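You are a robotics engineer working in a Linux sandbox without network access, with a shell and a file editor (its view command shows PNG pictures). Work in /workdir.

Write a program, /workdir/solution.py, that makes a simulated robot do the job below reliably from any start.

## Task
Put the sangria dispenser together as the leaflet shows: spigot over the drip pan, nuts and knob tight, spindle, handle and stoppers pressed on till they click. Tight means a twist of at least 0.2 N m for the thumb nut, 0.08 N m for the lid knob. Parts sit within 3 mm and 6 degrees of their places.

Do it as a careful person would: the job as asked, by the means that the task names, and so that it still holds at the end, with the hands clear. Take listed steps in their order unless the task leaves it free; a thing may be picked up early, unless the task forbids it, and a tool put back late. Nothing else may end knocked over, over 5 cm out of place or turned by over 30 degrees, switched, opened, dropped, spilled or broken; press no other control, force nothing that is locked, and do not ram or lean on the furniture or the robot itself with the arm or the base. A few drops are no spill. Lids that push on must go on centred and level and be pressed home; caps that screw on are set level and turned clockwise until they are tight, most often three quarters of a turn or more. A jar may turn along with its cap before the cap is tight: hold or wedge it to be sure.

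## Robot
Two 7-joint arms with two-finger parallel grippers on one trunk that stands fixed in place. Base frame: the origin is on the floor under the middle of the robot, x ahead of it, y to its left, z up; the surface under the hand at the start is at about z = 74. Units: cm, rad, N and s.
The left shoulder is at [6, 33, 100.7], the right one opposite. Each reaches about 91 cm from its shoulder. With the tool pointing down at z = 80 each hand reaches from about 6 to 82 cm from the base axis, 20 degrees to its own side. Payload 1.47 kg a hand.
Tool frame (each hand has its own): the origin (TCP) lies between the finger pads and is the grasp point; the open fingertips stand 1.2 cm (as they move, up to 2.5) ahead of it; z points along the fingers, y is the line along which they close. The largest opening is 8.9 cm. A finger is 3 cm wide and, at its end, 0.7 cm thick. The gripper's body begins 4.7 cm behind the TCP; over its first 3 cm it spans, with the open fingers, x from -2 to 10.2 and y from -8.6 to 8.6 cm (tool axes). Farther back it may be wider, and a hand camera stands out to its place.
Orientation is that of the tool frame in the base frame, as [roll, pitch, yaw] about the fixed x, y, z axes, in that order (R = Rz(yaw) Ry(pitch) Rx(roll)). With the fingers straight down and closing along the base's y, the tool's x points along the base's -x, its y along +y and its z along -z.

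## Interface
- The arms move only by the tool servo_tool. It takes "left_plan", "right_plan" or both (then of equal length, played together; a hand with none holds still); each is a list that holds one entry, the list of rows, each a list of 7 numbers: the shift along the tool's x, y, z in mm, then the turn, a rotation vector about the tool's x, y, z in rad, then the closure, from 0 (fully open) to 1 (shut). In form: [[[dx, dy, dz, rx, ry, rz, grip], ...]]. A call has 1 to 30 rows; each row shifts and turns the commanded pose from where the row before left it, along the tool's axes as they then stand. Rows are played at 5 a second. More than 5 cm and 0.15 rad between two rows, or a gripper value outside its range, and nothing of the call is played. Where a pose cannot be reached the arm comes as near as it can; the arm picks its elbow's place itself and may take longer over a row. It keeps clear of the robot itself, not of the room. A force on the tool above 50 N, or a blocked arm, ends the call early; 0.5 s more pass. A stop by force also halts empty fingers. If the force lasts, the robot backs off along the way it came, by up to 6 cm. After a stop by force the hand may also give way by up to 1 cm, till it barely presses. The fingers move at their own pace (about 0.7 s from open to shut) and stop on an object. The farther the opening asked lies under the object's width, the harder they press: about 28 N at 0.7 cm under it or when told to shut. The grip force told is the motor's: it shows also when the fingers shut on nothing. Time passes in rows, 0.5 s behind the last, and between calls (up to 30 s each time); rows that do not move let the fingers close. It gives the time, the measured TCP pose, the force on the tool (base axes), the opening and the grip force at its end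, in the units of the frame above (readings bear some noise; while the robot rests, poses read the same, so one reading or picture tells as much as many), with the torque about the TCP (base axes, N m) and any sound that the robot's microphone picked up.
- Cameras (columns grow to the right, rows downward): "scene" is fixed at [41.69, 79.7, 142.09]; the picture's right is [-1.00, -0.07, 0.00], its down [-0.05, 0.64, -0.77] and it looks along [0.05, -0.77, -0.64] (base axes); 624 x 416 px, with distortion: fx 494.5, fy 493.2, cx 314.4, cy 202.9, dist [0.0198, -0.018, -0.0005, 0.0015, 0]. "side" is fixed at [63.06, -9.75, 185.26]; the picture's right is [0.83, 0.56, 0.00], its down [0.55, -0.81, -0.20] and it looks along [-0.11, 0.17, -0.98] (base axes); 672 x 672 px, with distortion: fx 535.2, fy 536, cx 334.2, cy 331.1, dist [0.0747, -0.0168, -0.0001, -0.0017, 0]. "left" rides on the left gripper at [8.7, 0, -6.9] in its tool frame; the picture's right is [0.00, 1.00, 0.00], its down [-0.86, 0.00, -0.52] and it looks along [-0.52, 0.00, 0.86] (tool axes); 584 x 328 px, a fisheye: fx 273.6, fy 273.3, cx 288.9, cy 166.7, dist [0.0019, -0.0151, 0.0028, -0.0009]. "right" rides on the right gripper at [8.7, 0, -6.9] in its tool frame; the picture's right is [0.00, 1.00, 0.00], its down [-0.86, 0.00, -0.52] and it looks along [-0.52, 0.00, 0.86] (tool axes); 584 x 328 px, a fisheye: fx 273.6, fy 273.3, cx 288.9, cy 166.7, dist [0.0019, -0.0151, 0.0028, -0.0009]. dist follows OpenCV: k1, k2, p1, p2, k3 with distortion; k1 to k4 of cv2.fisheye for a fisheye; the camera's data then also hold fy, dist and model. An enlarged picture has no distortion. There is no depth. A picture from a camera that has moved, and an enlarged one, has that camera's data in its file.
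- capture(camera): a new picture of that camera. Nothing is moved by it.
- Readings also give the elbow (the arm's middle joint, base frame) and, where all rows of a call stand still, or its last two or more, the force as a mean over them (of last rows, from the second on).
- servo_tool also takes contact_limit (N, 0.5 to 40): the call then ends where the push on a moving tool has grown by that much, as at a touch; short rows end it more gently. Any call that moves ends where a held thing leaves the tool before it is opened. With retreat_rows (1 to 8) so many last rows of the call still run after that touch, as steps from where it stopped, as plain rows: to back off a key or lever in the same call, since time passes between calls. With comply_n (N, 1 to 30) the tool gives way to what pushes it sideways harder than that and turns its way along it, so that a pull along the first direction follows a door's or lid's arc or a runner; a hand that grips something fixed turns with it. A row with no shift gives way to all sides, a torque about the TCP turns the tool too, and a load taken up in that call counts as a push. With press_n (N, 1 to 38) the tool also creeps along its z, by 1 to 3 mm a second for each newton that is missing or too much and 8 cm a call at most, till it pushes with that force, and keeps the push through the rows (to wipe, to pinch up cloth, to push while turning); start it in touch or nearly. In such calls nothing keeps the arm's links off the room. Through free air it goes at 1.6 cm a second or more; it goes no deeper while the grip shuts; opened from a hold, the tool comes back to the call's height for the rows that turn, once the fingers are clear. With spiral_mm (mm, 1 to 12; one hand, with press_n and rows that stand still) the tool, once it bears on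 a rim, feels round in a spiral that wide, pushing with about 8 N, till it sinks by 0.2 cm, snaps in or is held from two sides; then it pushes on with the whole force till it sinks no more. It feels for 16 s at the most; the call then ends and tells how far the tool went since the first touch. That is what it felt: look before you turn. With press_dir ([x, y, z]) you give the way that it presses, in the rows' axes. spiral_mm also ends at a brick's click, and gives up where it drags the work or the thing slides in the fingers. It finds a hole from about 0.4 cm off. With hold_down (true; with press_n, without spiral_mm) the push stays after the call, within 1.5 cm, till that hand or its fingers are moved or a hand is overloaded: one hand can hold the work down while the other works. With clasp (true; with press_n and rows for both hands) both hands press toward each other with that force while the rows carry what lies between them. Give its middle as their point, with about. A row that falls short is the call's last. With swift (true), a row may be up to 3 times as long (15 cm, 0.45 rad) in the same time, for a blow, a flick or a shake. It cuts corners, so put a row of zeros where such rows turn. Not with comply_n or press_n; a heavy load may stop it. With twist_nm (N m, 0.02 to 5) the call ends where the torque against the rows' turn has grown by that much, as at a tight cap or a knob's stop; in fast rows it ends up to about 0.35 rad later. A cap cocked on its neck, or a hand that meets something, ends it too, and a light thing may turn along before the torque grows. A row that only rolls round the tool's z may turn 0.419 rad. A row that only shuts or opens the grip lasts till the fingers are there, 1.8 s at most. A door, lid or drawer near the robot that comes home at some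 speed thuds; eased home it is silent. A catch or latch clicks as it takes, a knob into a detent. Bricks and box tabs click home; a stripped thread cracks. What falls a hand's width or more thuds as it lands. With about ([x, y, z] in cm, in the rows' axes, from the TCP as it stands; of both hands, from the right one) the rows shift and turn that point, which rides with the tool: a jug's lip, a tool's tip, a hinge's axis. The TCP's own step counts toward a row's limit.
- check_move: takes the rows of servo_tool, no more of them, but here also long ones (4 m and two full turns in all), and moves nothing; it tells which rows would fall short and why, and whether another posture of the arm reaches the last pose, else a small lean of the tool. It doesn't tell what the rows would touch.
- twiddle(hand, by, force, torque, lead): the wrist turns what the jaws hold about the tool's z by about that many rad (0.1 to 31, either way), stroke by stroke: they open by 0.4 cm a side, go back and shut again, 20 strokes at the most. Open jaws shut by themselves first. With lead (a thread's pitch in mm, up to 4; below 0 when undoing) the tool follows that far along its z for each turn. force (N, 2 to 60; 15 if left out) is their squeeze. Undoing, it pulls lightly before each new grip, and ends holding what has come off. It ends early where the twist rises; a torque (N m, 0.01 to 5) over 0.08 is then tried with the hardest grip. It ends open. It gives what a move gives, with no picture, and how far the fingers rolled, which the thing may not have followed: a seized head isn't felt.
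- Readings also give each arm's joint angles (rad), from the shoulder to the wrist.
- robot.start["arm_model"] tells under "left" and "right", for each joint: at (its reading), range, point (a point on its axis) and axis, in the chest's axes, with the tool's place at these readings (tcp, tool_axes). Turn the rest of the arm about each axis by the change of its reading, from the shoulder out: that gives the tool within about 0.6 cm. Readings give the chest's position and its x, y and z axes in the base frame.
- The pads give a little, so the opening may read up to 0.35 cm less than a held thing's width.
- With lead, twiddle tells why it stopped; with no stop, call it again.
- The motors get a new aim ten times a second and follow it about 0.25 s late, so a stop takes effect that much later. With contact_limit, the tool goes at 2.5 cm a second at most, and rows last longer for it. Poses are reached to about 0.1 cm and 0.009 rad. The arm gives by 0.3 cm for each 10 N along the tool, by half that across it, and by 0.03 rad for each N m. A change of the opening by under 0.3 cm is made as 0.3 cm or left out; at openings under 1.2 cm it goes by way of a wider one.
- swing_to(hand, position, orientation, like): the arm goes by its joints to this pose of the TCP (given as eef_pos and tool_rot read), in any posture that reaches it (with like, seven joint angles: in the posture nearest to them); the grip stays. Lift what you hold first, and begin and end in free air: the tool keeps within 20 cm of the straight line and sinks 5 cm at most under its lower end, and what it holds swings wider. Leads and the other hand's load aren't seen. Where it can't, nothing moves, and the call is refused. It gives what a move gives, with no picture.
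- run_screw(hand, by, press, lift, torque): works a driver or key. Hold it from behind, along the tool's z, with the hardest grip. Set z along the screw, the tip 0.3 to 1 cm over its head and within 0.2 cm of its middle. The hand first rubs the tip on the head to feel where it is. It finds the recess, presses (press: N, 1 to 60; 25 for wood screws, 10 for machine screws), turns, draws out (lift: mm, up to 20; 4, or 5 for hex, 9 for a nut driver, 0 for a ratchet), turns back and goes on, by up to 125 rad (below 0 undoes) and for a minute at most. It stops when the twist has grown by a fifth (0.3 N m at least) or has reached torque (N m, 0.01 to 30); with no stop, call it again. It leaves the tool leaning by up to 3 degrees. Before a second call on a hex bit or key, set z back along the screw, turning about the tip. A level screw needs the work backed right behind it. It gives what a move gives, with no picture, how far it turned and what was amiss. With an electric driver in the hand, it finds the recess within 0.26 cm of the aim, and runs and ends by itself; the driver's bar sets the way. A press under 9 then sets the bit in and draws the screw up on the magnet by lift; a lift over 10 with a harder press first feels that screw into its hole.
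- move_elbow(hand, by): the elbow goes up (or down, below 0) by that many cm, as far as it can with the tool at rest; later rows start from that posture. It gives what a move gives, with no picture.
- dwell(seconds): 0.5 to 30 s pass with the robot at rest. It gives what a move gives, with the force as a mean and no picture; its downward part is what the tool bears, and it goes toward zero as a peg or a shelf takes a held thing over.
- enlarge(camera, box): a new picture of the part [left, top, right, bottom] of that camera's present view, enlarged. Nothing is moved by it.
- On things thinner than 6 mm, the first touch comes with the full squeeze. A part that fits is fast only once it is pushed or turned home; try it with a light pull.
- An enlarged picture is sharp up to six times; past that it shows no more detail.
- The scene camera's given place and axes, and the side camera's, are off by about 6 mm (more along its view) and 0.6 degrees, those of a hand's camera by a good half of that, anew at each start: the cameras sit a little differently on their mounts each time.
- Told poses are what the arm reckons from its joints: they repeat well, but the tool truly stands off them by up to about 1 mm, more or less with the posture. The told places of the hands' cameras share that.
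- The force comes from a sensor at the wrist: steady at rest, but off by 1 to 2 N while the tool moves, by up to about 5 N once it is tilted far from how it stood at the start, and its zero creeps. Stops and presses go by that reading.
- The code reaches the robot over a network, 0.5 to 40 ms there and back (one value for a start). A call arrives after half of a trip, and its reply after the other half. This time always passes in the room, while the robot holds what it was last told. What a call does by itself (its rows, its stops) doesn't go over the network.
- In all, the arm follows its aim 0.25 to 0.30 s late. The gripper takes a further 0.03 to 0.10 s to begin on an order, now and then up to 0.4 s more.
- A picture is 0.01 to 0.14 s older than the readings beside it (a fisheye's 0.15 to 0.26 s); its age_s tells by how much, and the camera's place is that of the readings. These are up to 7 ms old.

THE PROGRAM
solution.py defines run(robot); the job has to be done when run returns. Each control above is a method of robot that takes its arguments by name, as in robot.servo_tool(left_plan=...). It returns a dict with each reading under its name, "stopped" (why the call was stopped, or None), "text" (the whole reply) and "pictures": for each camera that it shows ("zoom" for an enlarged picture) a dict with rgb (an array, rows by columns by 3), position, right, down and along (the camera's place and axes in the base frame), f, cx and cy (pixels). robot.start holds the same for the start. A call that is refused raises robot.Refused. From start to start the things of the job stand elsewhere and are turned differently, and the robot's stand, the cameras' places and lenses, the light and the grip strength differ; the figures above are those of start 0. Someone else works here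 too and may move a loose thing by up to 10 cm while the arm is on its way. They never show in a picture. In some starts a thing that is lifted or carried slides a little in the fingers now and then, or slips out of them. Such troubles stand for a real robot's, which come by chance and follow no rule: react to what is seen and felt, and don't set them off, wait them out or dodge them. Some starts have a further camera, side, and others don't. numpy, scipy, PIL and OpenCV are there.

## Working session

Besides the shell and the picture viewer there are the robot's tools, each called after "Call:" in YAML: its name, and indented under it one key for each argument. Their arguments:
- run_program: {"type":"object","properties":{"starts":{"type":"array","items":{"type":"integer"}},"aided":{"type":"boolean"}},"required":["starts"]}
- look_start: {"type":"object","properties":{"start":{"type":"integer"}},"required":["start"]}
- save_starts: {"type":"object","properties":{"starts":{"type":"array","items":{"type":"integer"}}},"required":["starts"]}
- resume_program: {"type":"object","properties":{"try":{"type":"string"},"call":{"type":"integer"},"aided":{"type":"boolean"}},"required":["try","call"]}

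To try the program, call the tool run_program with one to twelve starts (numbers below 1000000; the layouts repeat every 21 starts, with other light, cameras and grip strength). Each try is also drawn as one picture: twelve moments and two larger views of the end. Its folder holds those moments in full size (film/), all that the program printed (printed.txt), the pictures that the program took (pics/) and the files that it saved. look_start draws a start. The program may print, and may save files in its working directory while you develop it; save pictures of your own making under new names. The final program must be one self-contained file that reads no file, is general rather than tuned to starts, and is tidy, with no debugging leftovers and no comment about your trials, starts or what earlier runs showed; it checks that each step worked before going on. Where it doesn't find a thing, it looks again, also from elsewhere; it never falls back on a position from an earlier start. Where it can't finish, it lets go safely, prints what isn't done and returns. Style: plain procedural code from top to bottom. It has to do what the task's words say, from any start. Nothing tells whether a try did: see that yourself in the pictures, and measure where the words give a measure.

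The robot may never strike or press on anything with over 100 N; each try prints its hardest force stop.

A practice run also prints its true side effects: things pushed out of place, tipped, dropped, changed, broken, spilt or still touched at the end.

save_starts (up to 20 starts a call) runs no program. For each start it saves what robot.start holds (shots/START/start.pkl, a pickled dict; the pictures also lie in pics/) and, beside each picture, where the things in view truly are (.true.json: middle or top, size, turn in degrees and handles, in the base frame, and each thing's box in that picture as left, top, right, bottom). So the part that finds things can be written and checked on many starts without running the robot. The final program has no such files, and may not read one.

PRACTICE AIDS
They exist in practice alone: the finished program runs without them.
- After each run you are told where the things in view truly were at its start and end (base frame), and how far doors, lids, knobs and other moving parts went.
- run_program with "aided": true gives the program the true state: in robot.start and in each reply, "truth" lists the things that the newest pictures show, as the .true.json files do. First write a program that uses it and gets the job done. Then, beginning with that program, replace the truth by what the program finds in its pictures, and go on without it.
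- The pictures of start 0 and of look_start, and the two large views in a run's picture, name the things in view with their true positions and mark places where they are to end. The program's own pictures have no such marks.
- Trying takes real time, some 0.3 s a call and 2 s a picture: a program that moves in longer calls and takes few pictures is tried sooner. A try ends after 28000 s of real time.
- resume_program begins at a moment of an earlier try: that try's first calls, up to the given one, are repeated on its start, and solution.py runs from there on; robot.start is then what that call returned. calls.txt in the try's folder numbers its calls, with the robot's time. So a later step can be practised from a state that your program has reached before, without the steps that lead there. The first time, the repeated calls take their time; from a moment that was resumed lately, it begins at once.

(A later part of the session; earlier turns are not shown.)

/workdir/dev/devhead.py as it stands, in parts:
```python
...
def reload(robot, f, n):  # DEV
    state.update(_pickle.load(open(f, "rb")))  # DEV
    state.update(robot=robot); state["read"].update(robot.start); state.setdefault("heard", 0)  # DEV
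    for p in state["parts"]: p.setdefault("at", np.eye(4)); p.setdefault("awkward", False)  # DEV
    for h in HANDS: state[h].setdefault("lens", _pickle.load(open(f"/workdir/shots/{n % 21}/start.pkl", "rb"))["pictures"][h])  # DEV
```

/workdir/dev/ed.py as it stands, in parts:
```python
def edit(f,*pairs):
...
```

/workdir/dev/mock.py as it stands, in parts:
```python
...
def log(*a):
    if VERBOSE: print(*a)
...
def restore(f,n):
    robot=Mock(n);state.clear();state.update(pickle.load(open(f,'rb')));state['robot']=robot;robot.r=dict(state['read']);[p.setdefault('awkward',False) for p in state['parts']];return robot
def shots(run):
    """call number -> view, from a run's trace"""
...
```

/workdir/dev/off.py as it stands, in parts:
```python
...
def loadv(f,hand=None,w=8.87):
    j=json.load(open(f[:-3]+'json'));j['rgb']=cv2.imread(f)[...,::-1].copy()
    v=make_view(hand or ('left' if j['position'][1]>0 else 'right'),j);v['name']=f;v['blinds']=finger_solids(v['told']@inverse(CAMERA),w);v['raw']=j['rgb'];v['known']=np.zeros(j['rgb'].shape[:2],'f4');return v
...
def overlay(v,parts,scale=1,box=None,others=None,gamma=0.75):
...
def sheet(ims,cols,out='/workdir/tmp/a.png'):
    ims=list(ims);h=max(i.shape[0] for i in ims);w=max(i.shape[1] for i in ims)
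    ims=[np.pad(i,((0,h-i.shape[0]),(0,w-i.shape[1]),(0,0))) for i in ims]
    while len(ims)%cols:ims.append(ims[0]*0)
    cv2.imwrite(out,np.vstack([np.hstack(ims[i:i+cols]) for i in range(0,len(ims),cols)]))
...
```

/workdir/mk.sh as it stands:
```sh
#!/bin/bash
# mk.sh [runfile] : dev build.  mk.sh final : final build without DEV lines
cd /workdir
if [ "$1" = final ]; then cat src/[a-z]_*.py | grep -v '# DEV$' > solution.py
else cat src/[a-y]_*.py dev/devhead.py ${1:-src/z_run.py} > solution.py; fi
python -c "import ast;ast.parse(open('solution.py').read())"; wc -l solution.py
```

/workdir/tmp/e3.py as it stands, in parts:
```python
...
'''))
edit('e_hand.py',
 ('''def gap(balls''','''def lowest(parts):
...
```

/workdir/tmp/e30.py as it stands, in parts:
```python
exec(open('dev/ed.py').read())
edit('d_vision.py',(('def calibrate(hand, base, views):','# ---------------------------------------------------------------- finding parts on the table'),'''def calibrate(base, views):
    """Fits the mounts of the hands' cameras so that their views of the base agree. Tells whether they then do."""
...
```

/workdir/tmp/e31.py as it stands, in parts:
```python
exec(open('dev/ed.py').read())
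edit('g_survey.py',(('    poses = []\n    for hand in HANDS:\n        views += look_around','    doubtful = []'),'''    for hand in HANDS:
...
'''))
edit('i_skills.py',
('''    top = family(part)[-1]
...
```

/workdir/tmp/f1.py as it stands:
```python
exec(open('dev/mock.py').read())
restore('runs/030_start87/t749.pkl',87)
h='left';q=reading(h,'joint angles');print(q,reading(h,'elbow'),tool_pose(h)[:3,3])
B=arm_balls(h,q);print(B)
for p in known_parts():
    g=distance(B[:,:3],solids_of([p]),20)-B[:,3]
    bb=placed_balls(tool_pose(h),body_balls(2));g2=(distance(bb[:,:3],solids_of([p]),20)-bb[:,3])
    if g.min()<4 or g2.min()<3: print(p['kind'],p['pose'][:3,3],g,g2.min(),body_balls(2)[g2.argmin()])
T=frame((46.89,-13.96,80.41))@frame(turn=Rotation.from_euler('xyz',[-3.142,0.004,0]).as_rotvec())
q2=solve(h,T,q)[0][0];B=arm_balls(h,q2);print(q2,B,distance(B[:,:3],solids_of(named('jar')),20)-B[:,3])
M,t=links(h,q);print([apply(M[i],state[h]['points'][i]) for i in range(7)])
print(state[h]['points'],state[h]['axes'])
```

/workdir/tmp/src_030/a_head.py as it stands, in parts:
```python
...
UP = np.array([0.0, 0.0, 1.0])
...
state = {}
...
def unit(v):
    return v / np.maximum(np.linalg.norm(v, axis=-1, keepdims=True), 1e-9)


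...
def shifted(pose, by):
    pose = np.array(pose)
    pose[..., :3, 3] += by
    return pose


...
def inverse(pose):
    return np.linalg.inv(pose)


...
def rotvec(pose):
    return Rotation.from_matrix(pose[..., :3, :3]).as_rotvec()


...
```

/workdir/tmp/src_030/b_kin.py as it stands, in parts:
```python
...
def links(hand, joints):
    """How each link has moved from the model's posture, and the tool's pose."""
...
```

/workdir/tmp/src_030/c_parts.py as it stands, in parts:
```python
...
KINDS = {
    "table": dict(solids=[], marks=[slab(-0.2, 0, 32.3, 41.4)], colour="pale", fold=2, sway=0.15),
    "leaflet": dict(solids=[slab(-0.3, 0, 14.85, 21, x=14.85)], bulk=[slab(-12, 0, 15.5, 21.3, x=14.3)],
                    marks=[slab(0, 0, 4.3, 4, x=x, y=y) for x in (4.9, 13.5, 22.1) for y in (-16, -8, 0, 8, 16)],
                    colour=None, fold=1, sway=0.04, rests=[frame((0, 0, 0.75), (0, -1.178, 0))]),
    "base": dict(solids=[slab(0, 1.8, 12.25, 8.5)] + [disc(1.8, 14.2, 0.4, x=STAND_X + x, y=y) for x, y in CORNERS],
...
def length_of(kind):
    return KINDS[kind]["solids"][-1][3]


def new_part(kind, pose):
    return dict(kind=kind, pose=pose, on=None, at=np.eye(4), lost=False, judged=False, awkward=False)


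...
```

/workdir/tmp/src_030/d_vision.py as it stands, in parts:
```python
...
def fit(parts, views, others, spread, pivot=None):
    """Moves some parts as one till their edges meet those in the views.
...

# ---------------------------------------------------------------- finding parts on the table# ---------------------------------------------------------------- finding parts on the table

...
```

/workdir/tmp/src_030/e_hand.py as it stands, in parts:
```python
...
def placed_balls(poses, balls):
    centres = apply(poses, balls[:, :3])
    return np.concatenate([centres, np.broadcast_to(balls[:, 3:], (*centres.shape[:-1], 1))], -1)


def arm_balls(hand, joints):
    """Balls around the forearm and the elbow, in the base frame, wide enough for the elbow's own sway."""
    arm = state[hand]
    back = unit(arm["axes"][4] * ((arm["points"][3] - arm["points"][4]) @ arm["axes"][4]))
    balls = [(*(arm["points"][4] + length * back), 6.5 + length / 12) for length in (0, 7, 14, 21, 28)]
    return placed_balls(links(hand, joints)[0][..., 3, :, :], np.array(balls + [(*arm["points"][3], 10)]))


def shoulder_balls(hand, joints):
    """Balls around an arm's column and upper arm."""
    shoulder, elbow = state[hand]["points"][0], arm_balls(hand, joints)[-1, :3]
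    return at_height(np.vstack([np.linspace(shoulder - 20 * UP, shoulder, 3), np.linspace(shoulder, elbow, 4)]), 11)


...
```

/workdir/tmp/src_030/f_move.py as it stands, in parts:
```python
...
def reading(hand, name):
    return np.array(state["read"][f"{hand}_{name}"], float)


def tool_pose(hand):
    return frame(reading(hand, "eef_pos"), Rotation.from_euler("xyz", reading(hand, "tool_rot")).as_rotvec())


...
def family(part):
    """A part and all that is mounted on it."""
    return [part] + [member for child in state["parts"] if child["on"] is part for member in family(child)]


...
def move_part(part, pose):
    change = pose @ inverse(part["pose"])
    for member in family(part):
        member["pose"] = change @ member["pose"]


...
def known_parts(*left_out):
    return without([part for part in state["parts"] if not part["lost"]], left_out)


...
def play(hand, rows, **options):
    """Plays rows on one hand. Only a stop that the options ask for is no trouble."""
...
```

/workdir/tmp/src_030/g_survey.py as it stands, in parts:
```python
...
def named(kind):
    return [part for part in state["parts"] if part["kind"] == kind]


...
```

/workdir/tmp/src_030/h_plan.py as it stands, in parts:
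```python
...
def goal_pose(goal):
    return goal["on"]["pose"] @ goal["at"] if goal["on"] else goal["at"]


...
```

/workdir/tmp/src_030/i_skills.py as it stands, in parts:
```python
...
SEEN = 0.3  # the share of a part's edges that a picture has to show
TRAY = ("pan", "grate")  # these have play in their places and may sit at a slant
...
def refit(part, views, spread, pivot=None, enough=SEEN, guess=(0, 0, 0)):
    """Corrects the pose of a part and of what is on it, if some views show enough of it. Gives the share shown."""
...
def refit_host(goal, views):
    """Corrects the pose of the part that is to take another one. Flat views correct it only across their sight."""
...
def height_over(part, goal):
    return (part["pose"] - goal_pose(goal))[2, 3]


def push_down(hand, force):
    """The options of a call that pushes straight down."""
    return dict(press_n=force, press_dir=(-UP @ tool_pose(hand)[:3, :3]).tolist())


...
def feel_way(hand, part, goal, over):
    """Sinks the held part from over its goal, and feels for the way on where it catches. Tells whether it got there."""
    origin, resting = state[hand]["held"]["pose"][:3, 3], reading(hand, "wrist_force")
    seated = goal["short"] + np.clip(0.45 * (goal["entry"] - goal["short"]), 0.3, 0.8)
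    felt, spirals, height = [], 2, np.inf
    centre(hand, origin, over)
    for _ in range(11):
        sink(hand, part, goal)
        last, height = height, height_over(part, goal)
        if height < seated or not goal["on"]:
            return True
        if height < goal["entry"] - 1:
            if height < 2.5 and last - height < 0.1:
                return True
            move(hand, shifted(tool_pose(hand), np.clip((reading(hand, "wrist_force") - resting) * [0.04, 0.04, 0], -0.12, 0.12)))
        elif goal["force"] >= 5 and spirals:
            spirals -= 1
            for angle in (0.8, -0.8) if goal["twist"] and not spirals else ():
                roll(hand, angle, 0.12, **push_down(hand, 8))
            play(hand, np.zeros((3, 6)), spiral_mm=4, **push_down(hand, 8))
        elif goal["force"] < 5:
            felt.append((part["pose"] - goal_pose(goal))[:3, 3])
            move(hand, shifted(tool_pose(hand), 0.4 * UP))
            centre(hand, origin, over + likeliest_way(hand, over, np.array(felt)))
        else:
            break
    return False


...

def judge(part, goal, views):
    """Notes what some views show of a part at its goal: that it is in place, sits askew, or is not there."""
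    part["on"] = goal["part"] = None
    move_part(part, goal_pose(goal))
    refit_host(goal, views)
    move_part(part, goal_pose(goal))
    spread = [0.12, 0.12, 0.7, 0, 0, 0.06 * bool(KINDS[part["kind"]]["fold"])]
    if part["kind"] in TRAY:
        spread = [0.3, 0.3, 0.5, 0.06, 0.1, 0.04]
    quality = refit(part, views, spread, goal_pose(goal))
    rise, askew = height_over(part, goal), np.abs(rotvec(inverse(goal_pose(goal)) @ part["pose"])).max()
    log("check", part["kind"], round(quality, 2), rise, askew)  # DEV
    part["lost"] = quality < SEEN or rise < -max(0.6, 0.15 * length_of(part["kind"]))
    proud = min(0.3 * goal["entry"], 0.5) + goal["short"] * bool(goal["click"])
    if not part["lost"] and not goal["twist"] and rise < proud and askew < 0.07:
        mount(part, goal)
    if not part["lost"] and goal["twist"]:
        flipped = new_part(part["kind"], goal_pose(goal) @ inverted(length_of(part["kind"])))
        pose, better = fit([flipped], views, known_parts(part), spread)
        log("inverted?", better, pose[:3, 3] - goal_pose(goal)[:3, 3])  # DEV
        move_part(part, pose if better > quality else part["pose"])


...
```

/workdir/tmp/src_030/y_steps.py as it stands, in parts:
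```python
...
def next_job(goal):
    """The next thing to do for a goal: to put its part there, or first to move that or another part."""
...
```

```bash
cd /workdir && export OMP_NUM_THREADS=1 OPENBLAS_NUM_THREADS=1 && python - <<'E'
exec(open('dev/ed.py').read())
edit('d_vision.py',("# ---------------------------------------------------------------- finding parts on the table# ---------------------------------------------------------------- finding parts on the table","# ---------------------------------------------------------------- finding parts on the table"))
edit('i_skills.py',(("def judge(part, goal, views):","    proud = min("),'''def judge(part, goal, views):
    """Notes what some views show of a part at its goal: that it is in place, sits askew or too high, or is not there."""
    part["on"] = goal["part"] = None
    move_part(part, goal_pose(goal))
    refit_host(goal, views)
    move_part(part, goal_pose(goal))
    spread = [0.12, 0.12, 0.7, 0, 0, 0.06 * bool(KINDS[part["kind"]]["fold"])]
    if part["kind"] in TRAY:
        spread = [0.3, 0.3, 0.5, 0.06, 0.1, 0.04]
    quality = refit(part, views, spread, goal_pose(goal))
    for height in (goal["entry"], goal["entry"] / 2) if part["kind"] == "shelf" else ():
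        perched = new_part(part["kind"], shifted(goal_pose(goal), height * UP))
        pose, better = fit([perched], views, known_parts(*family(part)), [0.7, 0.7, 0.7, 0.1, 0.1, 0.1])
        log("perched?", height, better, pose[:3, 3] - goal_pose(goal)[:3, 3], rotvec(inverse(goal_pose(goal)) @ pose))  # DEV
        if better > quality + 0.15:
            move_part(part, pose)
            quality = better
    rise, askew = height_over(part, goal), np.abs(rotvec(inverse(goal_pose(goal)) @ part["pose"])).max()
    log("check", part["kind"], round(quality, 2), rise, askew)  # DEV
    enough = SEEN if goal["click"] or goal["twist"] else 0.4
    part["lost"] = quality < enough or rise < -max(0.6, 0.15 * length_of(part["kind"]))
'''))
E
cat > tmp/j1.py <<'E'
exec(open('dev/mock.py').read())
VERBOSE=True
restore('runs/030_start86/t255.pkl',86)
sh=shots('runs/030_start86');views=[loadv(*sh[k]) for k in (259,262)]
state['right']['held']=None
g=state['steps'][5];p=named('shelf')[0];p['lost']=False
judge(p,g,views);print(p['lost'],p['on'] is None,p['pose'])
sheet([overlay(v,[p],1,others=known_parts()) for v in views],2)
j=next_job(g);print({k:j[k] for k in ('hand','cost','tilt')},j['goal'] is g)
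# normal checks
import re
for run in sorted(glob.glob('runs/030_start*')+glob.glob('runs/026_start57')):
    if run.endswith('86'):continue
    c=[int(l.split()[0].split('/')[1]) for l in open(run+'/log.txt') if ' check shelf' in l][-1]
    restore(run+'/s6.pkl',int(run.split('start')[1]));sh=shots(run);views=[loadv(*sh[k]) for k in sorted(k for k in sh if c-3<k<=c)]
    print(run,len(views));g=state['steps'][5];judge(named('shelf')[0],g,views)
E
python tmp/j1.py | grep -v "^refit base" | cut -c1-170
```

```text
refit shelf 0.31 True [ 0.088  0.085 -0.095] [ 0.    -0.     0.003]
perched? 3.0 0.8816978550532855 [-0.025 -0.657  2.989] [ 0.003 -0.003  0.004]
perched? 1.5 0.8817676991349129 [-0.025 -0.657  2.988] [ 0.003 -0.003  0.004]
check shelf 0.88 2.989112236326733 0.004006628576251623
False True [[-1.     0.004  0.003 57.543]
 [-0.004 -1.     0.003 -5.196]
 [ 0.003  0.003  1.    88.289]
 [ 0.     0.     0.     1.   ]]
{'hand': 'right', 'cost': np.float64(0.46152026197628243), 'tilt': 0.0} True
runs/026_start57 3
refit shelf 0.59 True [-0.052  0.213  0.228] [ 0.     0.    -0.002]
perched? 3.0 0.927938331118763 [-0.052  0.104  1.489] [ 0.001  0.    -0.003]
perched? 1.5 0.9284508811097345 [-0.052  0.104  1.489] [ 0.001  0.    -0.003]
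check shelf 0.93 1.4891644479109658 0.0025082529208787585
runs/030_start79 3
refit shelf 0.94 True [-0.006 -0.051  0.086] [-0.     0.    -0.001]
perched? 3.0 0.5821572023415346 [-0.045  0.17   2.583] [-0.074  0.013  0.   ]
perched? 1.5 0.9386092849182102 [-0.005 -0.051  0.094] [ 0.002 -0.    -0.001]
check shelf 0.94 0.08562018911869984 0.0009410652341107133
runs/030_start80 3
refit shelf 0.88 True [0.083 0.055 0.021] [-0.     0.    -0.002]
perched? 3.0 0.456222818166947 [ 0.115 -0.212  2.403] [-0.077  0.09   0.012]
perched? 1.5 0.8804353512553333 [0.084 0.056 0.034] [ 0.003 -0.    -0.002]
check shelf 0.88 0.02097284026066859 0.002214202005604094
runs/030_start81 3
refit shelf 0.89 True [-0.015  0.018  0.032] [ 0.    -0.    -0.003]
perched? 3.0 0.3924594711718408 [-0.008 -0.358  3.654] [ 0.132  0.129 -0.024]
perched? 1.5 0.9013551896973869 [-0.019  0.016  0.016] [ 0.004 -0.002 -0.003]
check shelf 0.89 0.031631314573388636 0.003260408595753014
runs/030_start82 3
refit shelf 0.9 True [0.047 0.007 0.06 ] [0.    0.    0.001]
perched? 3.0 0.5065927786965793 [ 0.308 -0.009  2.766] [0.014 0.064 0.002]
perched? 1.5 0.6757393645407401 [0.018 0.005 0.707] [ 0.004 -0.082  0.001]
check shelf 0.9 0.05978088855506769 0.0014417486533322608
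runs/030_start83 3
refit shelf 0.91 True [ 0.357  0.022 -0.041] [-0.     0.    -0.002]
perched? 3.0 0.5458883290936809 [0.395 0.276 2.534] [-0.106 -0.025 -0.003]
perched? 1.5 0.9200935268541084 [ 0.376  0.018 -0.023] [ 0.001  0.001 -0.001]
check shelf 0.91 -0.040872457797021866 0.001544376348937568
runs/030_start84 3
refit shelf 0.91 True [-0.047  0.062  0.056] [-0.    -0.     0.002]
perched? 3.0 0.5482437033946386 [0.274 0.055 2.955] [-0.011  0.011  0.001]
perched? 1.5 0.6599749614663388 [-0.043  0.058  0.506] [-0.001 -0.061  0.002]
check shelf 0.91 0.05631516359278521 0.0018853966100093932
runs/030_start85 3
refit shelf 0.92 True [-0.163 -0.109 -0.14 ] [-0.    -0.     0.008]
perched? 3.0 0.5429568180923778 [-0.118 -0.33   2.415] [ 0.104 -0.047  0.012]
perched? 1.5 0.7159813970903417 [-0.212 -0.061  0.178] [-0.067 -0.031  0.008]
check shelf 0.92 -0.14023936046082497 0.007521111454615101
runs/030_start87 3
refit shelf 0.6 True [0.013 0.095 0.091] [-0.     0.    -0.007]
perched? 3.0 0.9335716628753135 [ 0.003 -0.001  1.362] [ 0.002  0.001 -0.007]
perched? 1.5 0.93749287268641 [ 0.003 -0.002  1.359] [ 0.001  0.001 -0.007]
check shelf 0.93 1.362185392725067 0.007136224453559498
runs/030_start88 3
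refit shelf 0.94 True [0.045 0.058 0.035] [-0.    -0.    -0.003]
perched? 3.0 0.5721425453669439 [-0.002 -0.186  2.902] [ 0.017 -0.023 -0.002]
perched? 1.5 0.9365213244056874 [0.047 0.059 0.039] [ 0.001  0.002 -0.003]
check shelf 0.94 0.03523284311361863 0.002975580143154551
runs/030_start89 3
refit shelf 0.91 True [ 0.099  0.052 -0.008] [0.    0.    0.007]
perched? 3.0 0.5340929885588052 [0.138 0.365 2.893] [0.007 0.    0.009]
perched? 1.5 0.9153465856251418 [0.118 0.052 0.022] [0.004 0.001 0.008]
check shelf 0.91 -0.0075681492035784 0.007141719042551242
runs/030_start90 3
refit shelf 0.53 True [-0.089  0.032  0.118] [ 0.     0.    -0.011]
perched? 3.0 0.5614614932584281 [ 0.05  -0.004  1.873] [ 0.002 -0.076 -0.011]
perched? 1.5 0.9029110559584176 [0.04  0.007 1.326] [ 0.001  0.    -0.011]
check shelf 0.9 1.3259868591260187 0.010920473565190342
```

```bash
cd /workdir && for r in 030_start87 030_start90 026_start57; do echo $r; awk '/STEP 5/{f=1} /STEP 7/{f=0} f' runs/$r/log.txt | grep -v "refit\|slid" | cut -c1-170 | head -24; done; cat > tmp/j2.py <<'E'
exec(open('dev/mock.py').read())
ims=[]
for run in ('runs/030_start87','runs/030_start90'):
    c=[int(l.split()[0].split('/')[1]) for l in open(run+'/log.txt') if ' check shelf' in l][-1]
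    restore(run+'/s6.pkl',int(run.split('start')[1]));sh=shots(run);views=[loadv(*sh[k]) for k in sorted(k for k in sh if c-3<k<=c)]
    p=named('shelf')[0]
    ims+=[overlay(v,[p],1,others=known_parts()) for v in views[:2]]
sheet(ims,2)
E
python tmp/j2.py
```

```text
030_start87
280/165 STEP 5 shelf cpu 69 22:22:54
280/165 JOB shelf -> base right cost 0.494 tilt 0.000 lean 0.000 [43.622 26.822 74.   ] [44.76   5.538 85.3  ]
299/179 take shelf right False 3.04 3.050 [-0.018 -0.017 -0.046]
312/189 sink shelf [-0.034 -0.01   1.394] [-0.5  0.2 -1.9]
314/191 sink shelf [-0.02   0.     1.374] [-0.2  0.3 -1. ]
317/197 check shelf 0.600 0.091 0.007
317/197 STEP 6 nut cpu 70 22:24:10
317/197 JOB nut -> base left cost 0.570 tilt 0.000 lean 0.000 [ 36.605 -28.622  74.   ] [51.605 -0.825 86.7  ]
339/210 take nut left False 2.72 2.750 [ 0.013 -0.004  0.019]
353/222 sink nut [ 0.    -0.031  1.497] [-0.2  0.2  0.9]
357/224 sink nut [-0.106  0.005  0.777] [ 0.7 -0.1  0.8]
359/225 stroke 2.901 False 2.901 [-0.034  0.018  0.529] [-1.5  1.7  4.3] [0.02 0.05 0.03] 2.72
371/232 stroke 5.305 False 8.206 [-0.107 -0.001 -0.121] [-2.9  4.   6. ] [0.01 0.12 0.04] 2.76
381/237 stroke 5.400 False 13.607 [-0.004 -0.    -0.191] [-0.7  2.3  5.9] [-0.03  0.12  0.03] 2.76
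391/242 stroke 5.402 False 19.009 [-0.012  0.01  -0.151] [0.3 2.2 3.6] [-0.04  0.11  0.03] 2.76
402/248 stroke 5.401 False 24.410 [-0.026  0.005 -0.091] [-0.7  2.1  5.4] [0.05 0.14 0.03] 2.68
412/253 stroke 5.402 False 29.812 [-0.023  0.012 -0.171] [-1.   3.1  5.7] [0.05 0.1  0.04] 2.76
422/258 stroke 5.302 False 35.114 [-0.021 -0.004 -0.131] [0.4 0.6 5. ] [0.06 0.1  0.03] 2.81
436/263 stroke 3.264 True 38.378 [ 0.089 -0.052 -0.151] [1.9 0.  0.2] [-0.02  0.1  -0.16] 2.72
442/270 stroke 0.082 True 38.460 [-0.025  0.004 -0.001] [-0.3 -0.7  0.2] [-0.07  0.05 -0.15] 2.68
030_start90
338/216 STEP 5 shelf cpu 70 22:24:28
338/216 JOB shelf -> base right cost 0.478 tilt 0.000 lean 0.000 [45.684 21.414 74.   ] [58.4    2.591 85.3  ]
357/229 take shelf right False 3.08 3.050 [ 0.027 -0.033  0.004]
372/239 sink shelf [-0.026  0.086  1.434] [-0.2  0.  -0.7]
374/241 sink shelf [-0.035  0.077  1.435] [-0.6 -0.4 -0.3]
377/247 check shelf 0.530 0.117 0.006
377/247 STEP 6 nut cpu 72 22:25:48
377/247 JOB nut -> base right cost 0.585 tilt 0.000 lean 0.000 [ 65.463 -22.923  74.   ] [64.931 -3.802 86.7  ]
389/255 take nut right False 2.81 2.750 [0.022 0.027 0.029]
400/264 sink nut [-0.04  -0.052  0.84 ] [0.  0.1 0.2]
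402/265 stroke 2.900 False 2.900 [-0.246 -0.227  0.513] [-9.7 -5.1  5. ] [-0.1   0.2   0.02] 2.81
414/272 stroke 5.309 False 8.209 [-0.023 -0.023 -0.187] [-2.  -0.1  3.8] [-0.06  0.01  0.02] 2.73
425/279 stroke 5.303 False 13.512 [ 0.058  0.068 -0.157] [-2.1 -0.5  3.9] [-0.07  0.06  0.01] 2.69
436/285 stroke 5.301 False 18.813 [-0.001  0.024 -0.217] [-2.4 -1.3  4.4] [0.   0.04 0.01] 2.73
448/292 stroke 5.304 False 24.117 [-0.01  -0.038 -0.157] [-3.2 -1.   4.3] [ 0.02 -0.05  0.02] 2.73
460/298 stroke 5.300 False 29.417 [-0.015  0.001 -0.197] [-3.4  1.6  4. ] [-0.04  0.02  0.01] 2.73
471/305 stroke 5.302 False 34.719 [-0.018 -0.059 -0.167] [-4.8 -0.5  4.9] [0.06 0.11 0.01] 2.73
479/310 stroke 1.284 False 36.003 [ 0.001 -0.01  -0.077] [-2.9  0.4  6. ] [-0.03  0.01  0.  ] 2.73
489/316 stroke 2.375 True 38.378 [-0.009 -0.015 -0.127] [-1.2  0.3  0.7] [-0.06 -0.11 -0.23] 2.73
494/320 stroke 0.053 True 38.431 [-0.045  0.023 -0.127] [-0.9  1.1  0.2] [-0.04 -0.12 -0.24] 2.73
026_start57
404/237 STEP 5 shelf cpu 102 18:38:38
404/237 JOB shelf -> base right cost 0.483 tilt 0.000 lean 0.000 [46.058  4.389 74.   ] [ 48.789 -15.782  85.3  ]
423/249 take shelf right False 3.09 3.050 [0.012 0.009 0.054]
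434/260 sink shelf [0.025 0.012 3.043] [ 0.5  1.  -0.6]
441/262 sink shelf [-0.297  0.073  1.443] [-1.1 -0.2  2.6]
442/264 sink shelf [-0.299  0.063  1.443] [-0.1  0.6  0. ]
446/270 check shelf 0.420 0.027 0.001
446/270 STEP 6 nut cpu 103 18:39:54
446/270 JOB nut -> base right cost 0.522 tilt 0.000 lean 0.000 [36.052 17.568 74.   ] [ 56.115 -21.514  86.7  ]
456/278 take nut right False 2.79 2.750 [-0.046  0.024 -0.021]
471/290 sink nut [0.006 0.012 1.445] [0.1 0.3 0.2]
490/292 sink nut [-0.086 -0.287  0.595] [ 2.5  1.8 -0.3]
492/293 stroke 2.702 False 2.702 [-0.081 -0.016  0.387] [1.2 2.7 4.6] [-0.22 -0.01 -0.02] 2.67
504/299 stroke 5.506 False 8.208 [-0.01  -0.008 -0.093] [-2.4  0.   5.6] [-0.13  0.11  0.03] 2.76
514/305 stroke 5.499 False 13.707 [-0.005 -0.024 -0.093] [-2.   0.8  5.3] [-0.12  0.12  0.02] 2.73
526/312 stroke 5.502 False 19.209 [-0.023 -0.042 -0.103] [-2.2  1.2  4.8] [-0.13  0.08  0.01] 2.76
537/318 stroke 5.505 False 24.714 [-0.001 -0.011 -0.103] [-2.4  1.   5.2] [-0.11  0.11  0.01] 2.73
547/323 stroke 5.501 False 30.215 [ 0.019 -0.016 -0.173] [0.  2.  4.2] [-0.11  0.12  0.  ] 2.79
558/328 stroke 5.500 False 35.715 [-0.01  -0.048 -0.243] [-1.7  0.   5.5] [-0.05  0.16  0.03] 2.73
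572/335 stroke 2.759 True 38.474 [ 0.035  0.016 -0.193] [0.5 2.3 0.3] [-0.09  0.05 -0.16] 2.73
576/340 stroke 0.152 True 38.626 [ 0.007  0.068 -0.033] [ 1.3 -0.1  0.5] [-0.08  0.06 -0.04] 2.76
```

View /workdir/tmp/a.png

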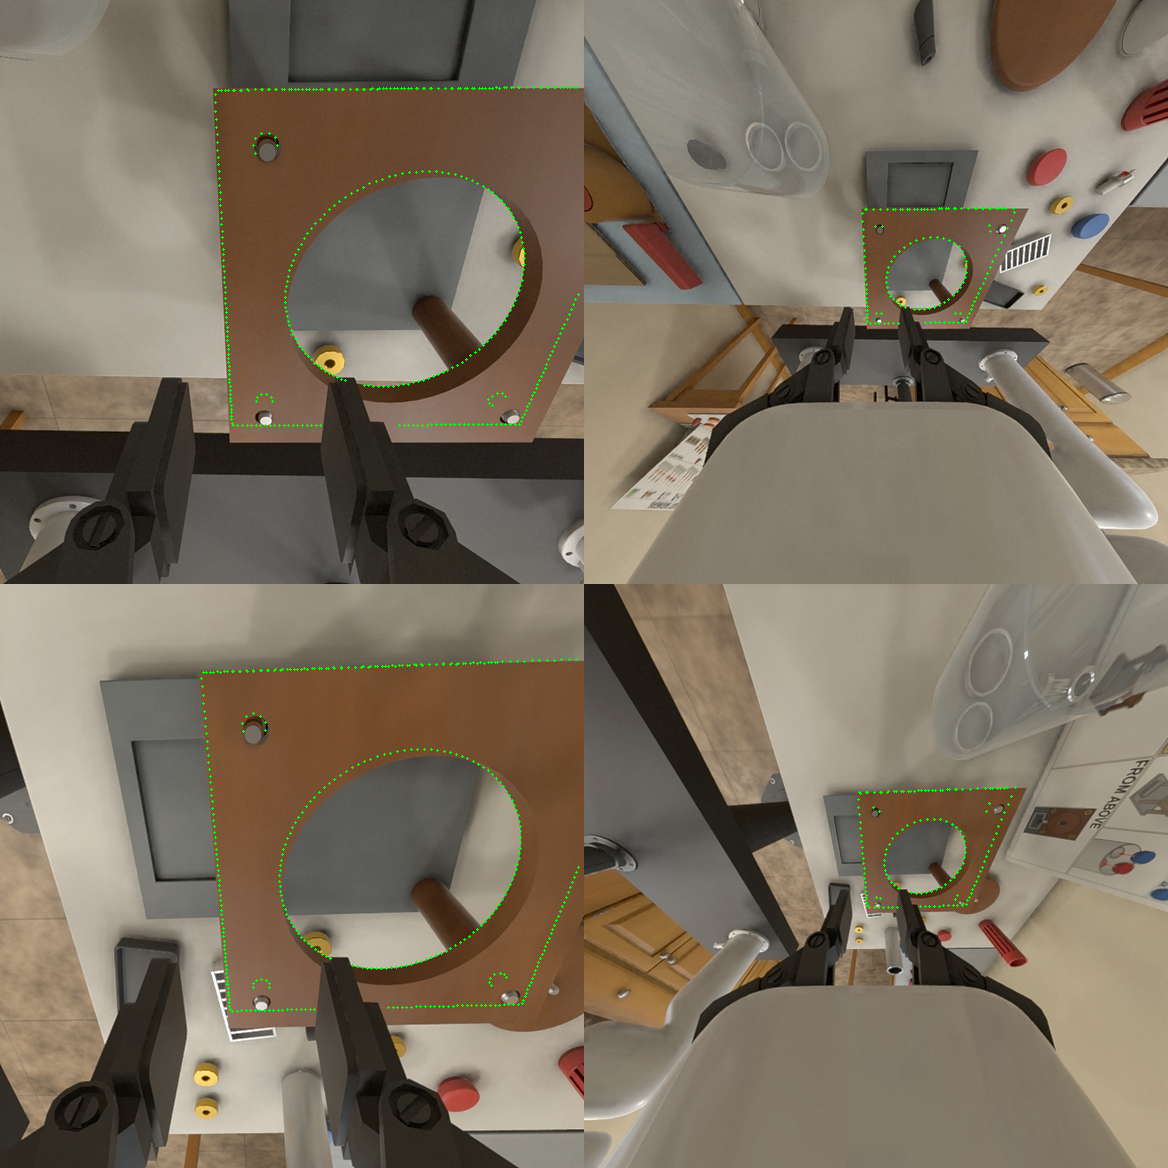

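```bash
cd /workdir && python - <<'E'
import glob,re
for f in sorted(glob.glob('runs/02[3569]_start*/log.txt')+glob.glob('runs/030_start*/log.txt')):
    L=[l for l in open(f) if 'sink shelf' in l]
    v=[[float(x) for x in re.findall(r'-?\d+\.\d*',l.split('shelf')[1])] for l in L]
    if len(v)>1 or (v and v[0][2]>0.5): print(f[5:-8],[ (x[0],x[1],x[2]) for x in v])
E
sed -n 186,192p runs/030_start87/trace.txt | cut -c1-200; sed -n 258,265p runs/026_start57/trace.txt | cut -c1-330
```

```text
023_start31 [(-0.081, 0.077, 2.902), (-0.19, 0.262, -0.051)]
023_start32 [(-0.028, 0.011, 1.42), (-0.008, 0.011, 1.42)]
023_start34 [(-0.059, 0.026, 3.072), (-0.169, 0.081, 0.178)]
023_start35 [(0.096, -0.02, 1.479), (0.076, -0.04, 0.079)]
023_start36 [(0.024, 0.015, 2.478), (-0.434, -0.016, 2.006), (-0.167, 0.366, -0.461)]
023_start39 [(0.057, -0.06, 1.378), (0.037, -0.07, 1.378)]
025_start41 [(-0.011, 0.024, 1.461), (-0.011, 0.044, 1.461)]
025_start44 [(0.095, -0.071, 1.445), (0.102, -0.081, 1.445)]
025_start49 [(-0.005, 0.001, 1.317), (0.005, 0.011, 1.147), (0.01, 0.032, 0.382)]
026_start51 [(-0.027, 0.014, 1.423), (0.023, 0.034, 0.023)]
026_start52 [(0.087, 0.005, 1.587), (0.08, 0.015, 0.194)]
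026_start55 [(-0.021, 0.085, 1.369), (-0.037, 0.105, 1.339)]
026_start56 [(0.038, 0.038, 2.889), (0.047, 0.265, 0.177)]
026_start57 [(0.025, 0.012, 3.043), (-0.297, 0.073, 1.443), (-0.299, 0.063, 1.443)]
026_start58 [(0.057, 0.019, 0.608)]
026_start59 [(0.01, 0.023, 1.437), (0.03, 0.026, 1.42)]
029_start67 [(-0.025, 0.01, 2.882), (0.04, -0.07, -0.053)]
029_start68 [(-0.046, 0.033, 2.983), (-0.195, 0.21, 0.004)]
029_start69 [(0.011, 0.016, 1.417), (-0.015, 0.036, 1.403)]
029_start70 [(0.062, 0.045, 1.326), (0.09, 0.073, -0.053)]
029_start73 [(-0.01, 0.004, 1.485), (0.0, 0.014, 1.495)]
029_start77 [(-0.013, -0.04, 1.317), (0.005, -0.045, 1.311)]
030_start80 [(0.005, -0.011, 0.956), (-0.005, 0.04, -0.011)]
030_start84 [(0.015, 0.016, 1.308), (0.005, 0.006, 1.308)]
030_start87 [(-0.034, -0.01, 1.394), (-0.02, 0.0, 1.374)]
030_start88 [(-0.029, -0.064, 1.374), (-0.022, -0.047, 0.741)]
030_start89 [(0.02, -0.054, 1.441), (-0.0, 0.026, 0.041)]
030_start90 [(-0.026, 0.086, 1.434), (-0.035, 0.077, 1.435)]
186 305.9 enlar r 0 {'box': [243, 14, 543, 314]} e[44.55, 12.48, 93.28] t[3.142, -0.004, 0.035] w[-0.6, 0.2, -1.8] t[0.08, -0.08, 0.0] w3.04 | 
187 307.1 servo r 1  e[44.51, 12.48, 93.43] t[-3.138, 0.007, 0.026] w[-0.6, 0.0, -1.9] t[0.11, -0.08, 0.0] w3.04 | 
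188 308.7 servo r 5 {'contact_limit': 6} e[44.53, 12.48, 91.68] t[-3.135, -0.002, 0.018] w[-0.3, 0.1, -1.9] t[0.11, -0.04, 0.0] w3.04 | 
189 312.2 servo r 23 {'contact_limit': 6} e[44.53, 12.48, 89.48] t[-3.136, -0.002, 0.017] w[-0.5, 0.2, -1.9] t[0.1, -0.05, 0.01] w3.04 | stopped in row 15 (right hand): the force on the tool changed b
190 313.0 servo r 1  e[44.53, 12.48, 89.46] t[-3.136, -0.002, 0.017] w[-0.8, -0.5, -1.2] t[0.01, 0.0, 0.02] w3.04 | 
191 314.2 servo r 10 {'contact_limit': 6} e[44.53, 12.49, 89.46] t[-3.136, -0.002, 0.019] w[-0.2, 0.3, -1.0] t[0.11, -0.09, 0.04] w3.04 | stopped in row 3 (right hand): the force on the tool changed b
192 315.2 servo r 1  e[44.53, 12.49, 89.47] t[-3.136, -0.002, 0.019] w[-0.1, 0.0, 0.0] t[0.0, 0.0, 0.02] w4.0 | 
258 430.8 servo r 5 {'contact_limit': 6} e[48.06, -8.78, 91.56] t[3.133, 0.003, 0.117] w[-0.1, 0.8, -1.6] t[0.0, 0.01, 0.01] w3.09 | 
259 431.6 servo r 1  e[48.11, -8.83, 91.49] t[3.133, 0.003, 0.115] w[0.3, 0.7, -1.9] t[0.02, 0.07, 0.0] w3.09 | 
260 433.9 servo r 23 {'contact_limit': 6} e[48.13, -8.81, 90.94] t[3.133, 0.001, 0.115] w[0.5, 1.0, -0.6] t[-0.01, -0.02, 0.0] w3.09 | stopped in row 9 (right hand): the force on the tool changed by as much as was asked; the commanded pose now lies on the row's line, as far along as t
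261 439.4 servo r 3 {'spiral_mm': 4, 'press_n': 8, 'press_dir': [0.0009999998333333543, -0.008592543556015143, 0.9999625833977847]} e[47.8, -8.76, 89.34] t[3.133, 0.0, 0.115] w[0.0, -0.1, 0.3] t[0.03, 0.04, 0.03] w3.09 | the right tool went since the first touch: [-0.31, 0.07, -1.6] stopped in row 3 (right hand): it sank and bea
262 440.6 servo r 10 {'contact_limit': 6} e[47.8, -8.75, 89.34] t[3.133, -0.002, 0.115] w[-1.1, -0.2, 2.6] t[-0.01, 0.23, -0.02] w3.09 | stopped in row 3 (right hand): the force on the tool changed by as much as was asked; the commanded pose now lies on the row's line, as far along as t
263 441.3 servo r 1  e[47.81, -8.75, 89.34] t[3.133, -0.002, 0.113] w[-0.7, 0.1, 0.5] t[0.03, -0.06, 0.01] w3.09 | 
264 442.5 servo r 10 {'contact_limit': 6} e[47.8, -8.76, 89.34] t[3.133, -0.004, 0.114] w[-0.1, 0.6, 0.0] t[-0.02, -0.05, -0.03] w3.09 | stopped in row 3 (right hand): the force on the tool changed by as much as was asked; the commanded pose now lies on the row's line, as far along as t
265 443.4 servo r 1  e[47.76, -8.84, 89.34] t[3.133, -0.004, 0.114] w[0.3, 0.8, 0.0] t[-0.12, 0.04, -0.01] w3.99 | 
```

```bash
cd /workdir && ls dev; cat dev/devhead.py; cat dev/res*.py 2>/dev/null | head -60; tail -5 runs/030_start87/calls.txt | cut -c1-200; sed -n 163,167p runs/030_start87/calls.txt | cut -c1-150
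```

```text
c1.py
c2.py
devhead.py
e1.py
e10.py
e2.py
e3.py
e4.py
e5.py
e6.py
e7.py
e8.py
e9.py
ed.py
g1.py
leaf.py
lib0.py
lib1.py
m1.py
m2.py
m3.py
mock.py
o1.py
off.py
v1.py
vis0.py


import time as _time, pickle as _pickle, traceback as _tb  # DEV
_LOG = []  # DEV
def log(*a):  # DEV
    np.set_printoptions(precision=3, suppress=True, linewidth=200)  # DEV
    line = "%.0f/%d " % (state["read"].get("clock", 0), state.get("ncall", 0)) + " ".join(("%.3f" % x) if isinstance(x, (float, np.floating)) else str(x) for x in a)  # DEV
    with open("log.txt", "a") as f: f.write(line + "\n")  # DEV
def dump(name):  # DEV
    _pickle.dump({k: v for k, v in state.items() if k not in ("robot", "views")} | dict(read={k: v for k, v in state["read"].items() if k != "pictures"}), open(name + ".pkl", "wb"))  # DEV
def trace(name, arguments, reply):  # DEV
    state["ncall"] = state.get("ncall", 0) + 1  # DEV
    hand = arguments.get("hand") or arguments.get("camera") or ("left" if "left_plan" in arguments else "right" if "right_plan" in arguments else None)  # DEV
    text = ""  # DEV
    if hand in HANDS:  # DEV
        opt = {k: v for k, v in arguments.items() if k not in ("left_plan", "right_plan", "hand", "like", "position", "orientation", "camera")}  # DEV
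        text = " ".join(str(x) for x in (hand[0], len(arguments.get(hand + "_plan", [[]])[0]), opt or "", *[k[0] + str(state["read"][hand + "_" + k]) for k in ("eef_pos", "tool_rot", "wrist_force", "torque", "width")]))  # DEV
        text += " | " + " ".join(l[:150] for l in reply["text"].split("\n") if name != "enlarge" and not l.startswith(("left_", "right_", "chest", "clock", "left joints allow", "right joints allow")))  # DEV
    with open("trace.txt", "a") as f: f.write("%d %.1f %s %s\n" % (state["ncall"], state["read"]["clock"], name[:5], text))  # DEV
def reload(robot, f, n):  # DEV
    state.update(_pickle.load(open(f, "rb")))  # DEV
    state.update(robot=robot); state["read"].update(robot.start); state.setdefault("heard", 0)  # DEV
    for p in state["parts"]: p.setdefault("at", np.eye(4)); p.setdefault("awkward", False)  # DEV
    for h in HANDS: state[h].setdefault("lens", _pickle.load(open(f"/workdir/shots/{n % 21}/start.pkl", "rb"))["pictures"][h])  # DEV
1042 1616.7 s servo_tool
1043 1617.7 s dwell
1044 1617.7 s enlarge
1045 1617.7 s enlarge
1046 1620.6 s swing_to
163 279.5 s dwell
164 279.5 s enlarge
165 279.5 s enlarge
166 280.8 s servo_tool
167 283.1 s swing_to
```

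```bash
cd /workdir && cat > dev/x1.py <<'E'
def run(robot):
    state.update(robot=robot, read=dict(robot.start), heard=0, steps=[])
    reload(robot, "/workdir/runs/030_start87/s5.pkl", 87)
    h="right";state[h]["grip"]=1.0
    z=tool_pose(h)[:3,3];print(z)
    r=play(h, np.zeros((3, 6)), spiral_mm=4, **push_down(h, 8))
    print(tool_pose(h)[:3,3]-z,reading(h,"wrist_force"),r["text"][-600:],r["clock"]-robot.start["clock"])
E
./mk.sh dev/x1.py
```

```text
2122 solution.py
```

Call:
resume_program:
  try: "030_start87"
  call: 191

```text
start 87: the program ran to its end; ended at 320 s after 1 calls; force stops 0; side effects: disp shelf is still touched; picture: runs/031_start87/film.png
truly, at the start (base frame, cm): dispenser base middle [48.4, 5.6, 81.1], turned 92.0 degrees; wooden leg middle [31.6, 25.2, 78.7], turned 50.0 degrees; wooden leg middle [72.7, 42.8, 78.7], turned 79.0 degrees; wooden leg middle [42.7, 41.4, 78.7], turned 138.0 degrees; wooden leg middle [60.4, 44.2, 78.7], turned -85.0 degrees; wooden shelf middle [43.5, 26.8, 74.7], turned -90.0 degrees; drip pan middle [34.9, -19.2, 74.8], turned -108.0 degrees; drip grate middle [45.3, -18.7, 74.8], turned 117.0 degrees; dispenser jar middle [63.2, 26.5, 82.0], turned 92.0 degrees; ice tube middle [72.2, -18.5, 80.1], turned -78.0 degrees; fruit basket middle [65.9, -24.9, 80.1], turned -177.0 degrees; wooden lid middle [73.2, -6.3, 75.5], turned -75.0 degrees; thumb nut middle [32.5, 5.8, 74.7], turned 109.0 degrees; thumb nut middle [36.5, -28.6, 74.7], turned 136.0 degrees; thumb nut middle [54.2, -21.0, 74.7], turned -117.0 degrees; thumb nut middle [43.0, -8.6, 74.7], turned -38.0 degrees
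truly, at the end (base frame, cm): dispenser base middle [48.4, 5.6, 81.1], turned 92.0 degrees; wooden leg middle [38.3, -1.3, 80.5], turned 28.0 degrees; wooden leg middle [37.9, 11.9, 80.6], turned -2.0 degrees; wooden leg middle [51.0, 12.3, 80.6], turned 98.0 degrees; wooden leg middle [51.4, -1.0, 80.5], turned -143.0 degrees; wooden shelf middle [44.6, 5.5, 86.0], turned -179.0 degrees; drip pan middle [34.9, -19.2, 74.8], turned -108.0 degrees; drip grate middle [45.3, -18.7, 74.8], turned 117.0 degrees; dispenser jar middle [63.2, 26.5, 82.0], turned 92.0 degrees; ice tube middle [72.2, -18.5, 80.1], turned -78.0 degrees; fruit basket middle [65.9, -24.9, 80.1], turned -177.0 degrees; wooden lid middle [73.2, -6.3, 75.5], turned -75.0 degrees; thumb nut middle [32.5, 5.8, 74.7], turned 109.0 degrees; thumb nut middle [36.5, -28.6, 74.7], turned 136.0 degrees; thumb nut middle [54.2, -21.0, 74.7], turned -117.0 degrees; thumb nut middle [43.0, -8.6, 74.7], turned -38.0 degrees
[44.54 12.49 89.47]
[-0.08 -0.04 -1.43] [-0.8 -0.2  0. ] ce: [-0.8, -0.2, 0.0]
right_mean force: [-1.67, -1.95, 4.48]
right_torque: [0.15, -0.11, -0.01]
right_width: 3.04
right_grip_force: 27.8
right_joint angles: [0.874, 0.496, -0.005, 1.625, 0.002, 1.016, 0.85]
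right_elbow: [17.89, -18.8, 124.01]
right joints allow a turn about the tool's z of: [2.618, -4.363]
the right tool went since the first touch: [-0.07, -0.06, -1.41]
chest position: [-0.0, -0.01, 100.71]
chest axes: [[1.0, 0.0, 0.0], [0.0, 1.0, 0.0], [0.0, 0.0, 1.0]]
stopped in row 3 (right hand): it sank and bears again, or is held from two sides; the commanded pose is now the measured one 6.300000000000011
```

```bash
cd /workdir && python - <<'E'
import glob,re
for f in sorted(glob.glob('runs/02[69]_start*/log.txt')+glob.glob('runs/030_start*/log.txt')):
    cur=[];out=[]
    for l in open(f):
        if 'sink leg' in l: cur.append(round(float(re.findall(r'-?\d+\.\d*',l.split('leg')[1])[2]),1))
        elif ' JOB ' in l:
            if len(cur)>1: out.append(cur)
            cur=[]
    if out: print(f[5:-8],out)
E
```

```text
026_start51 [[2.3, -0.1], [12.0, -0.2]]
026_start52 [[7.2, 5.7, -0.3]]
026_start53 [[6.8, 6.1, -0.1]]
026_start54 [[5.4, -0.1]]
026_start65 [[3.1, -0.1]]
029_start68 [[5.5, 0.0]]
029_start69 [[3.3, -0.2]]
029_start70 [[12.3, -0.1]]
029_start72 [[12.1, -0.4]]
029_start73 [[3.5, -0.2]]
029_start76 [[3.1, -0.1]]
029_start77 [[12.3, -0.2], [6.6, -0.1], [8.6, 8.5, 7.7, 7.7, 6.6, -0.3]]
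029_start78 [[12.1, -0.4]]
030_start83 [[11.9, -0.4]]
030_start85 [[3.1, -0.3]]
030_start86 [[6.9, 5.9, -0.5]]
030_start90 [[3.6, -0.2]]
```

```bash
cd /workdir && export OMP_NUM_THREADS=1 OPENBLAS_NUM_THREADS=1 && (python tmp/p2.py 0 2 4 6 8 10 12 14 16 18 > tmp/p2_old_a.txt 2>&1 & python tmp/p2.py 1 3 5 7 9 11 13 15 17 19 > tmp/p2_old_b.txt 2>&1 &) ; sleep 3; python - <<'E'
exec(open('dev/ed.py').read())
edit('i_skills.py',('if height < goal["entry"] - 1:','if height < goal["entry"] - 2:'))
edit('e_hand.py',(("def arm_balls(","def shoulder_balls("),'''def arm_balls(hand, joints):
    """Balls around the wrist's housing, the forearm and the elbow, wide enough for the elbow's own sway."""
    arm, moved = state[hand], links(hand, joints)[0]
    back = unit(arm["axes"][4] * ((arm["points"][3] - arm["points"][4]) @ arm["axes"][4]))
    aside = arm["axes"][5] * (1 if hand == "left" else -1)
    housing = [(*(arm["points"][5] + out * aside + length * back), 5) for out, length in ((6.7, 0), (6.8, 6), (5, 12))]
    forearm = [(*(arm["points"][4] + length * back), 6.5 + length / 12) for length in (0, 7, 14, 21, 28)]
    return np.concatenate([placed_balls(moved[..., 4, :, :], np.array(housing)),
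                           placed_balls(moved[..., 3, :, :], np.array(forearm + [(*arm["points"][3], 10)]))], -2)


'''))
E
python tmp/f1.py | head -40; cat src/b_kin.py | sed -n 1,200p | grep -n "def \|\"\"\""
```

```text
[0.78  0.77  0.052 1.424 0.093 0.986 0.759] [ 22.99  15.8  118.11] [ 47.62 -14.62  79.61]
[[ 49.355  -3.306 103.674   5.   ]
 [ 46.181   0.407 107.16    5.   ]
 [ 41.702   2.755 110.857   5.   ]
 [ 44.755  -8.119 104.42    6.5  ]
 [ 40.971  -3.871 108.5     7.083]
 [ 37.188   0.377 112.579   7.667]
 [ 33.405   4.625 116.659   8.25 ]
 [ 29.622   8.873 120.738   8.833]
 [ 22.992  15.801 118.092  10.   ]]
handle [ 49.386 -14.719  77.109] [15.    15.    15.    13.5   12.917 12.333 11.75  11.167 10.   ] 2.3 [-0.7    1.8   -1.901  0.7  ]
jar [44.579  5.389 85.9  ] [-1.     0.     4.     0.5   -0.083  3.333  6.75  11.167 10.   ] 7.5 [ 0.4 -3.2 -7.6  2.5]
[ 0.813  0.697  0.052  1.529 -0.038  0.919  0.876] [[ 47.262  -3.817 105.086   5.   ]
 [ 44.298  -0.089 108.737   5.   ]
 [ 39.875   2.422 112.393   5.   ]
 [ 42.117  -8.108 105.108   6.5  ]
 [ 38.569  -3.833 109.367   7.083]
 [ 35.022   0.441 113.626   7.667]
 [ 31.474   4.716 117.886   8.25 ]
 [ 27.927   8.991 122.145   8.833]
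 [ 21.506  16.22  119.806  10.   ]] [-1.     1.     5.     1.5    0.917  4.333  8.75  11.167 10.   ]
[array([  6.  ,  32.99, 100.71]), array([  6.  ,  32.99, 100.71]), array([ 20.5  ,  18.641, 121.743]), array([ 22.992,  15.801, 118.092]), array([ 44.755,  -8.119, 104.42 ]), array([ 44.755,  -8.119, 104.42 ]), array([ 49.184, -13.893,  94.473])]
[[  6.    32.99 100.71]
 [  6.    32.99 100.71]
 [ -1.64  53.52 120.17]
 [  2.32  52.04 123.29]
 [ 30.27  33.7  134.02]
 [ 30.27  33.7  134.02]
 [ 36.15  28.88 124.32]] [[ 0.     0.    -1.   ]
 [ 0.937  0.349  0.   ]
 [ 0.261 -0.701 -0.664]
 [ 0.604  0.655 -0.454]
 [-0.768  0.63  -0.114]
 [ 0.634  0.773  0.   ]
 [ 0.     0.     1.   ]]
5:def read_arms(start):
6:    """Keeps each arm's joints as twists in the base frame, and its camera's lens."""
23:def links(hand, joints):
24:    """How each link has moved from the model's posture, and the tool's pose."""
33:def solve(hand, poses, seed=None):
34:    """Elbow-up joint angles for many tool poses, and each posture's room to its limits (rad)."""
70:def roll_sign(hand):
```

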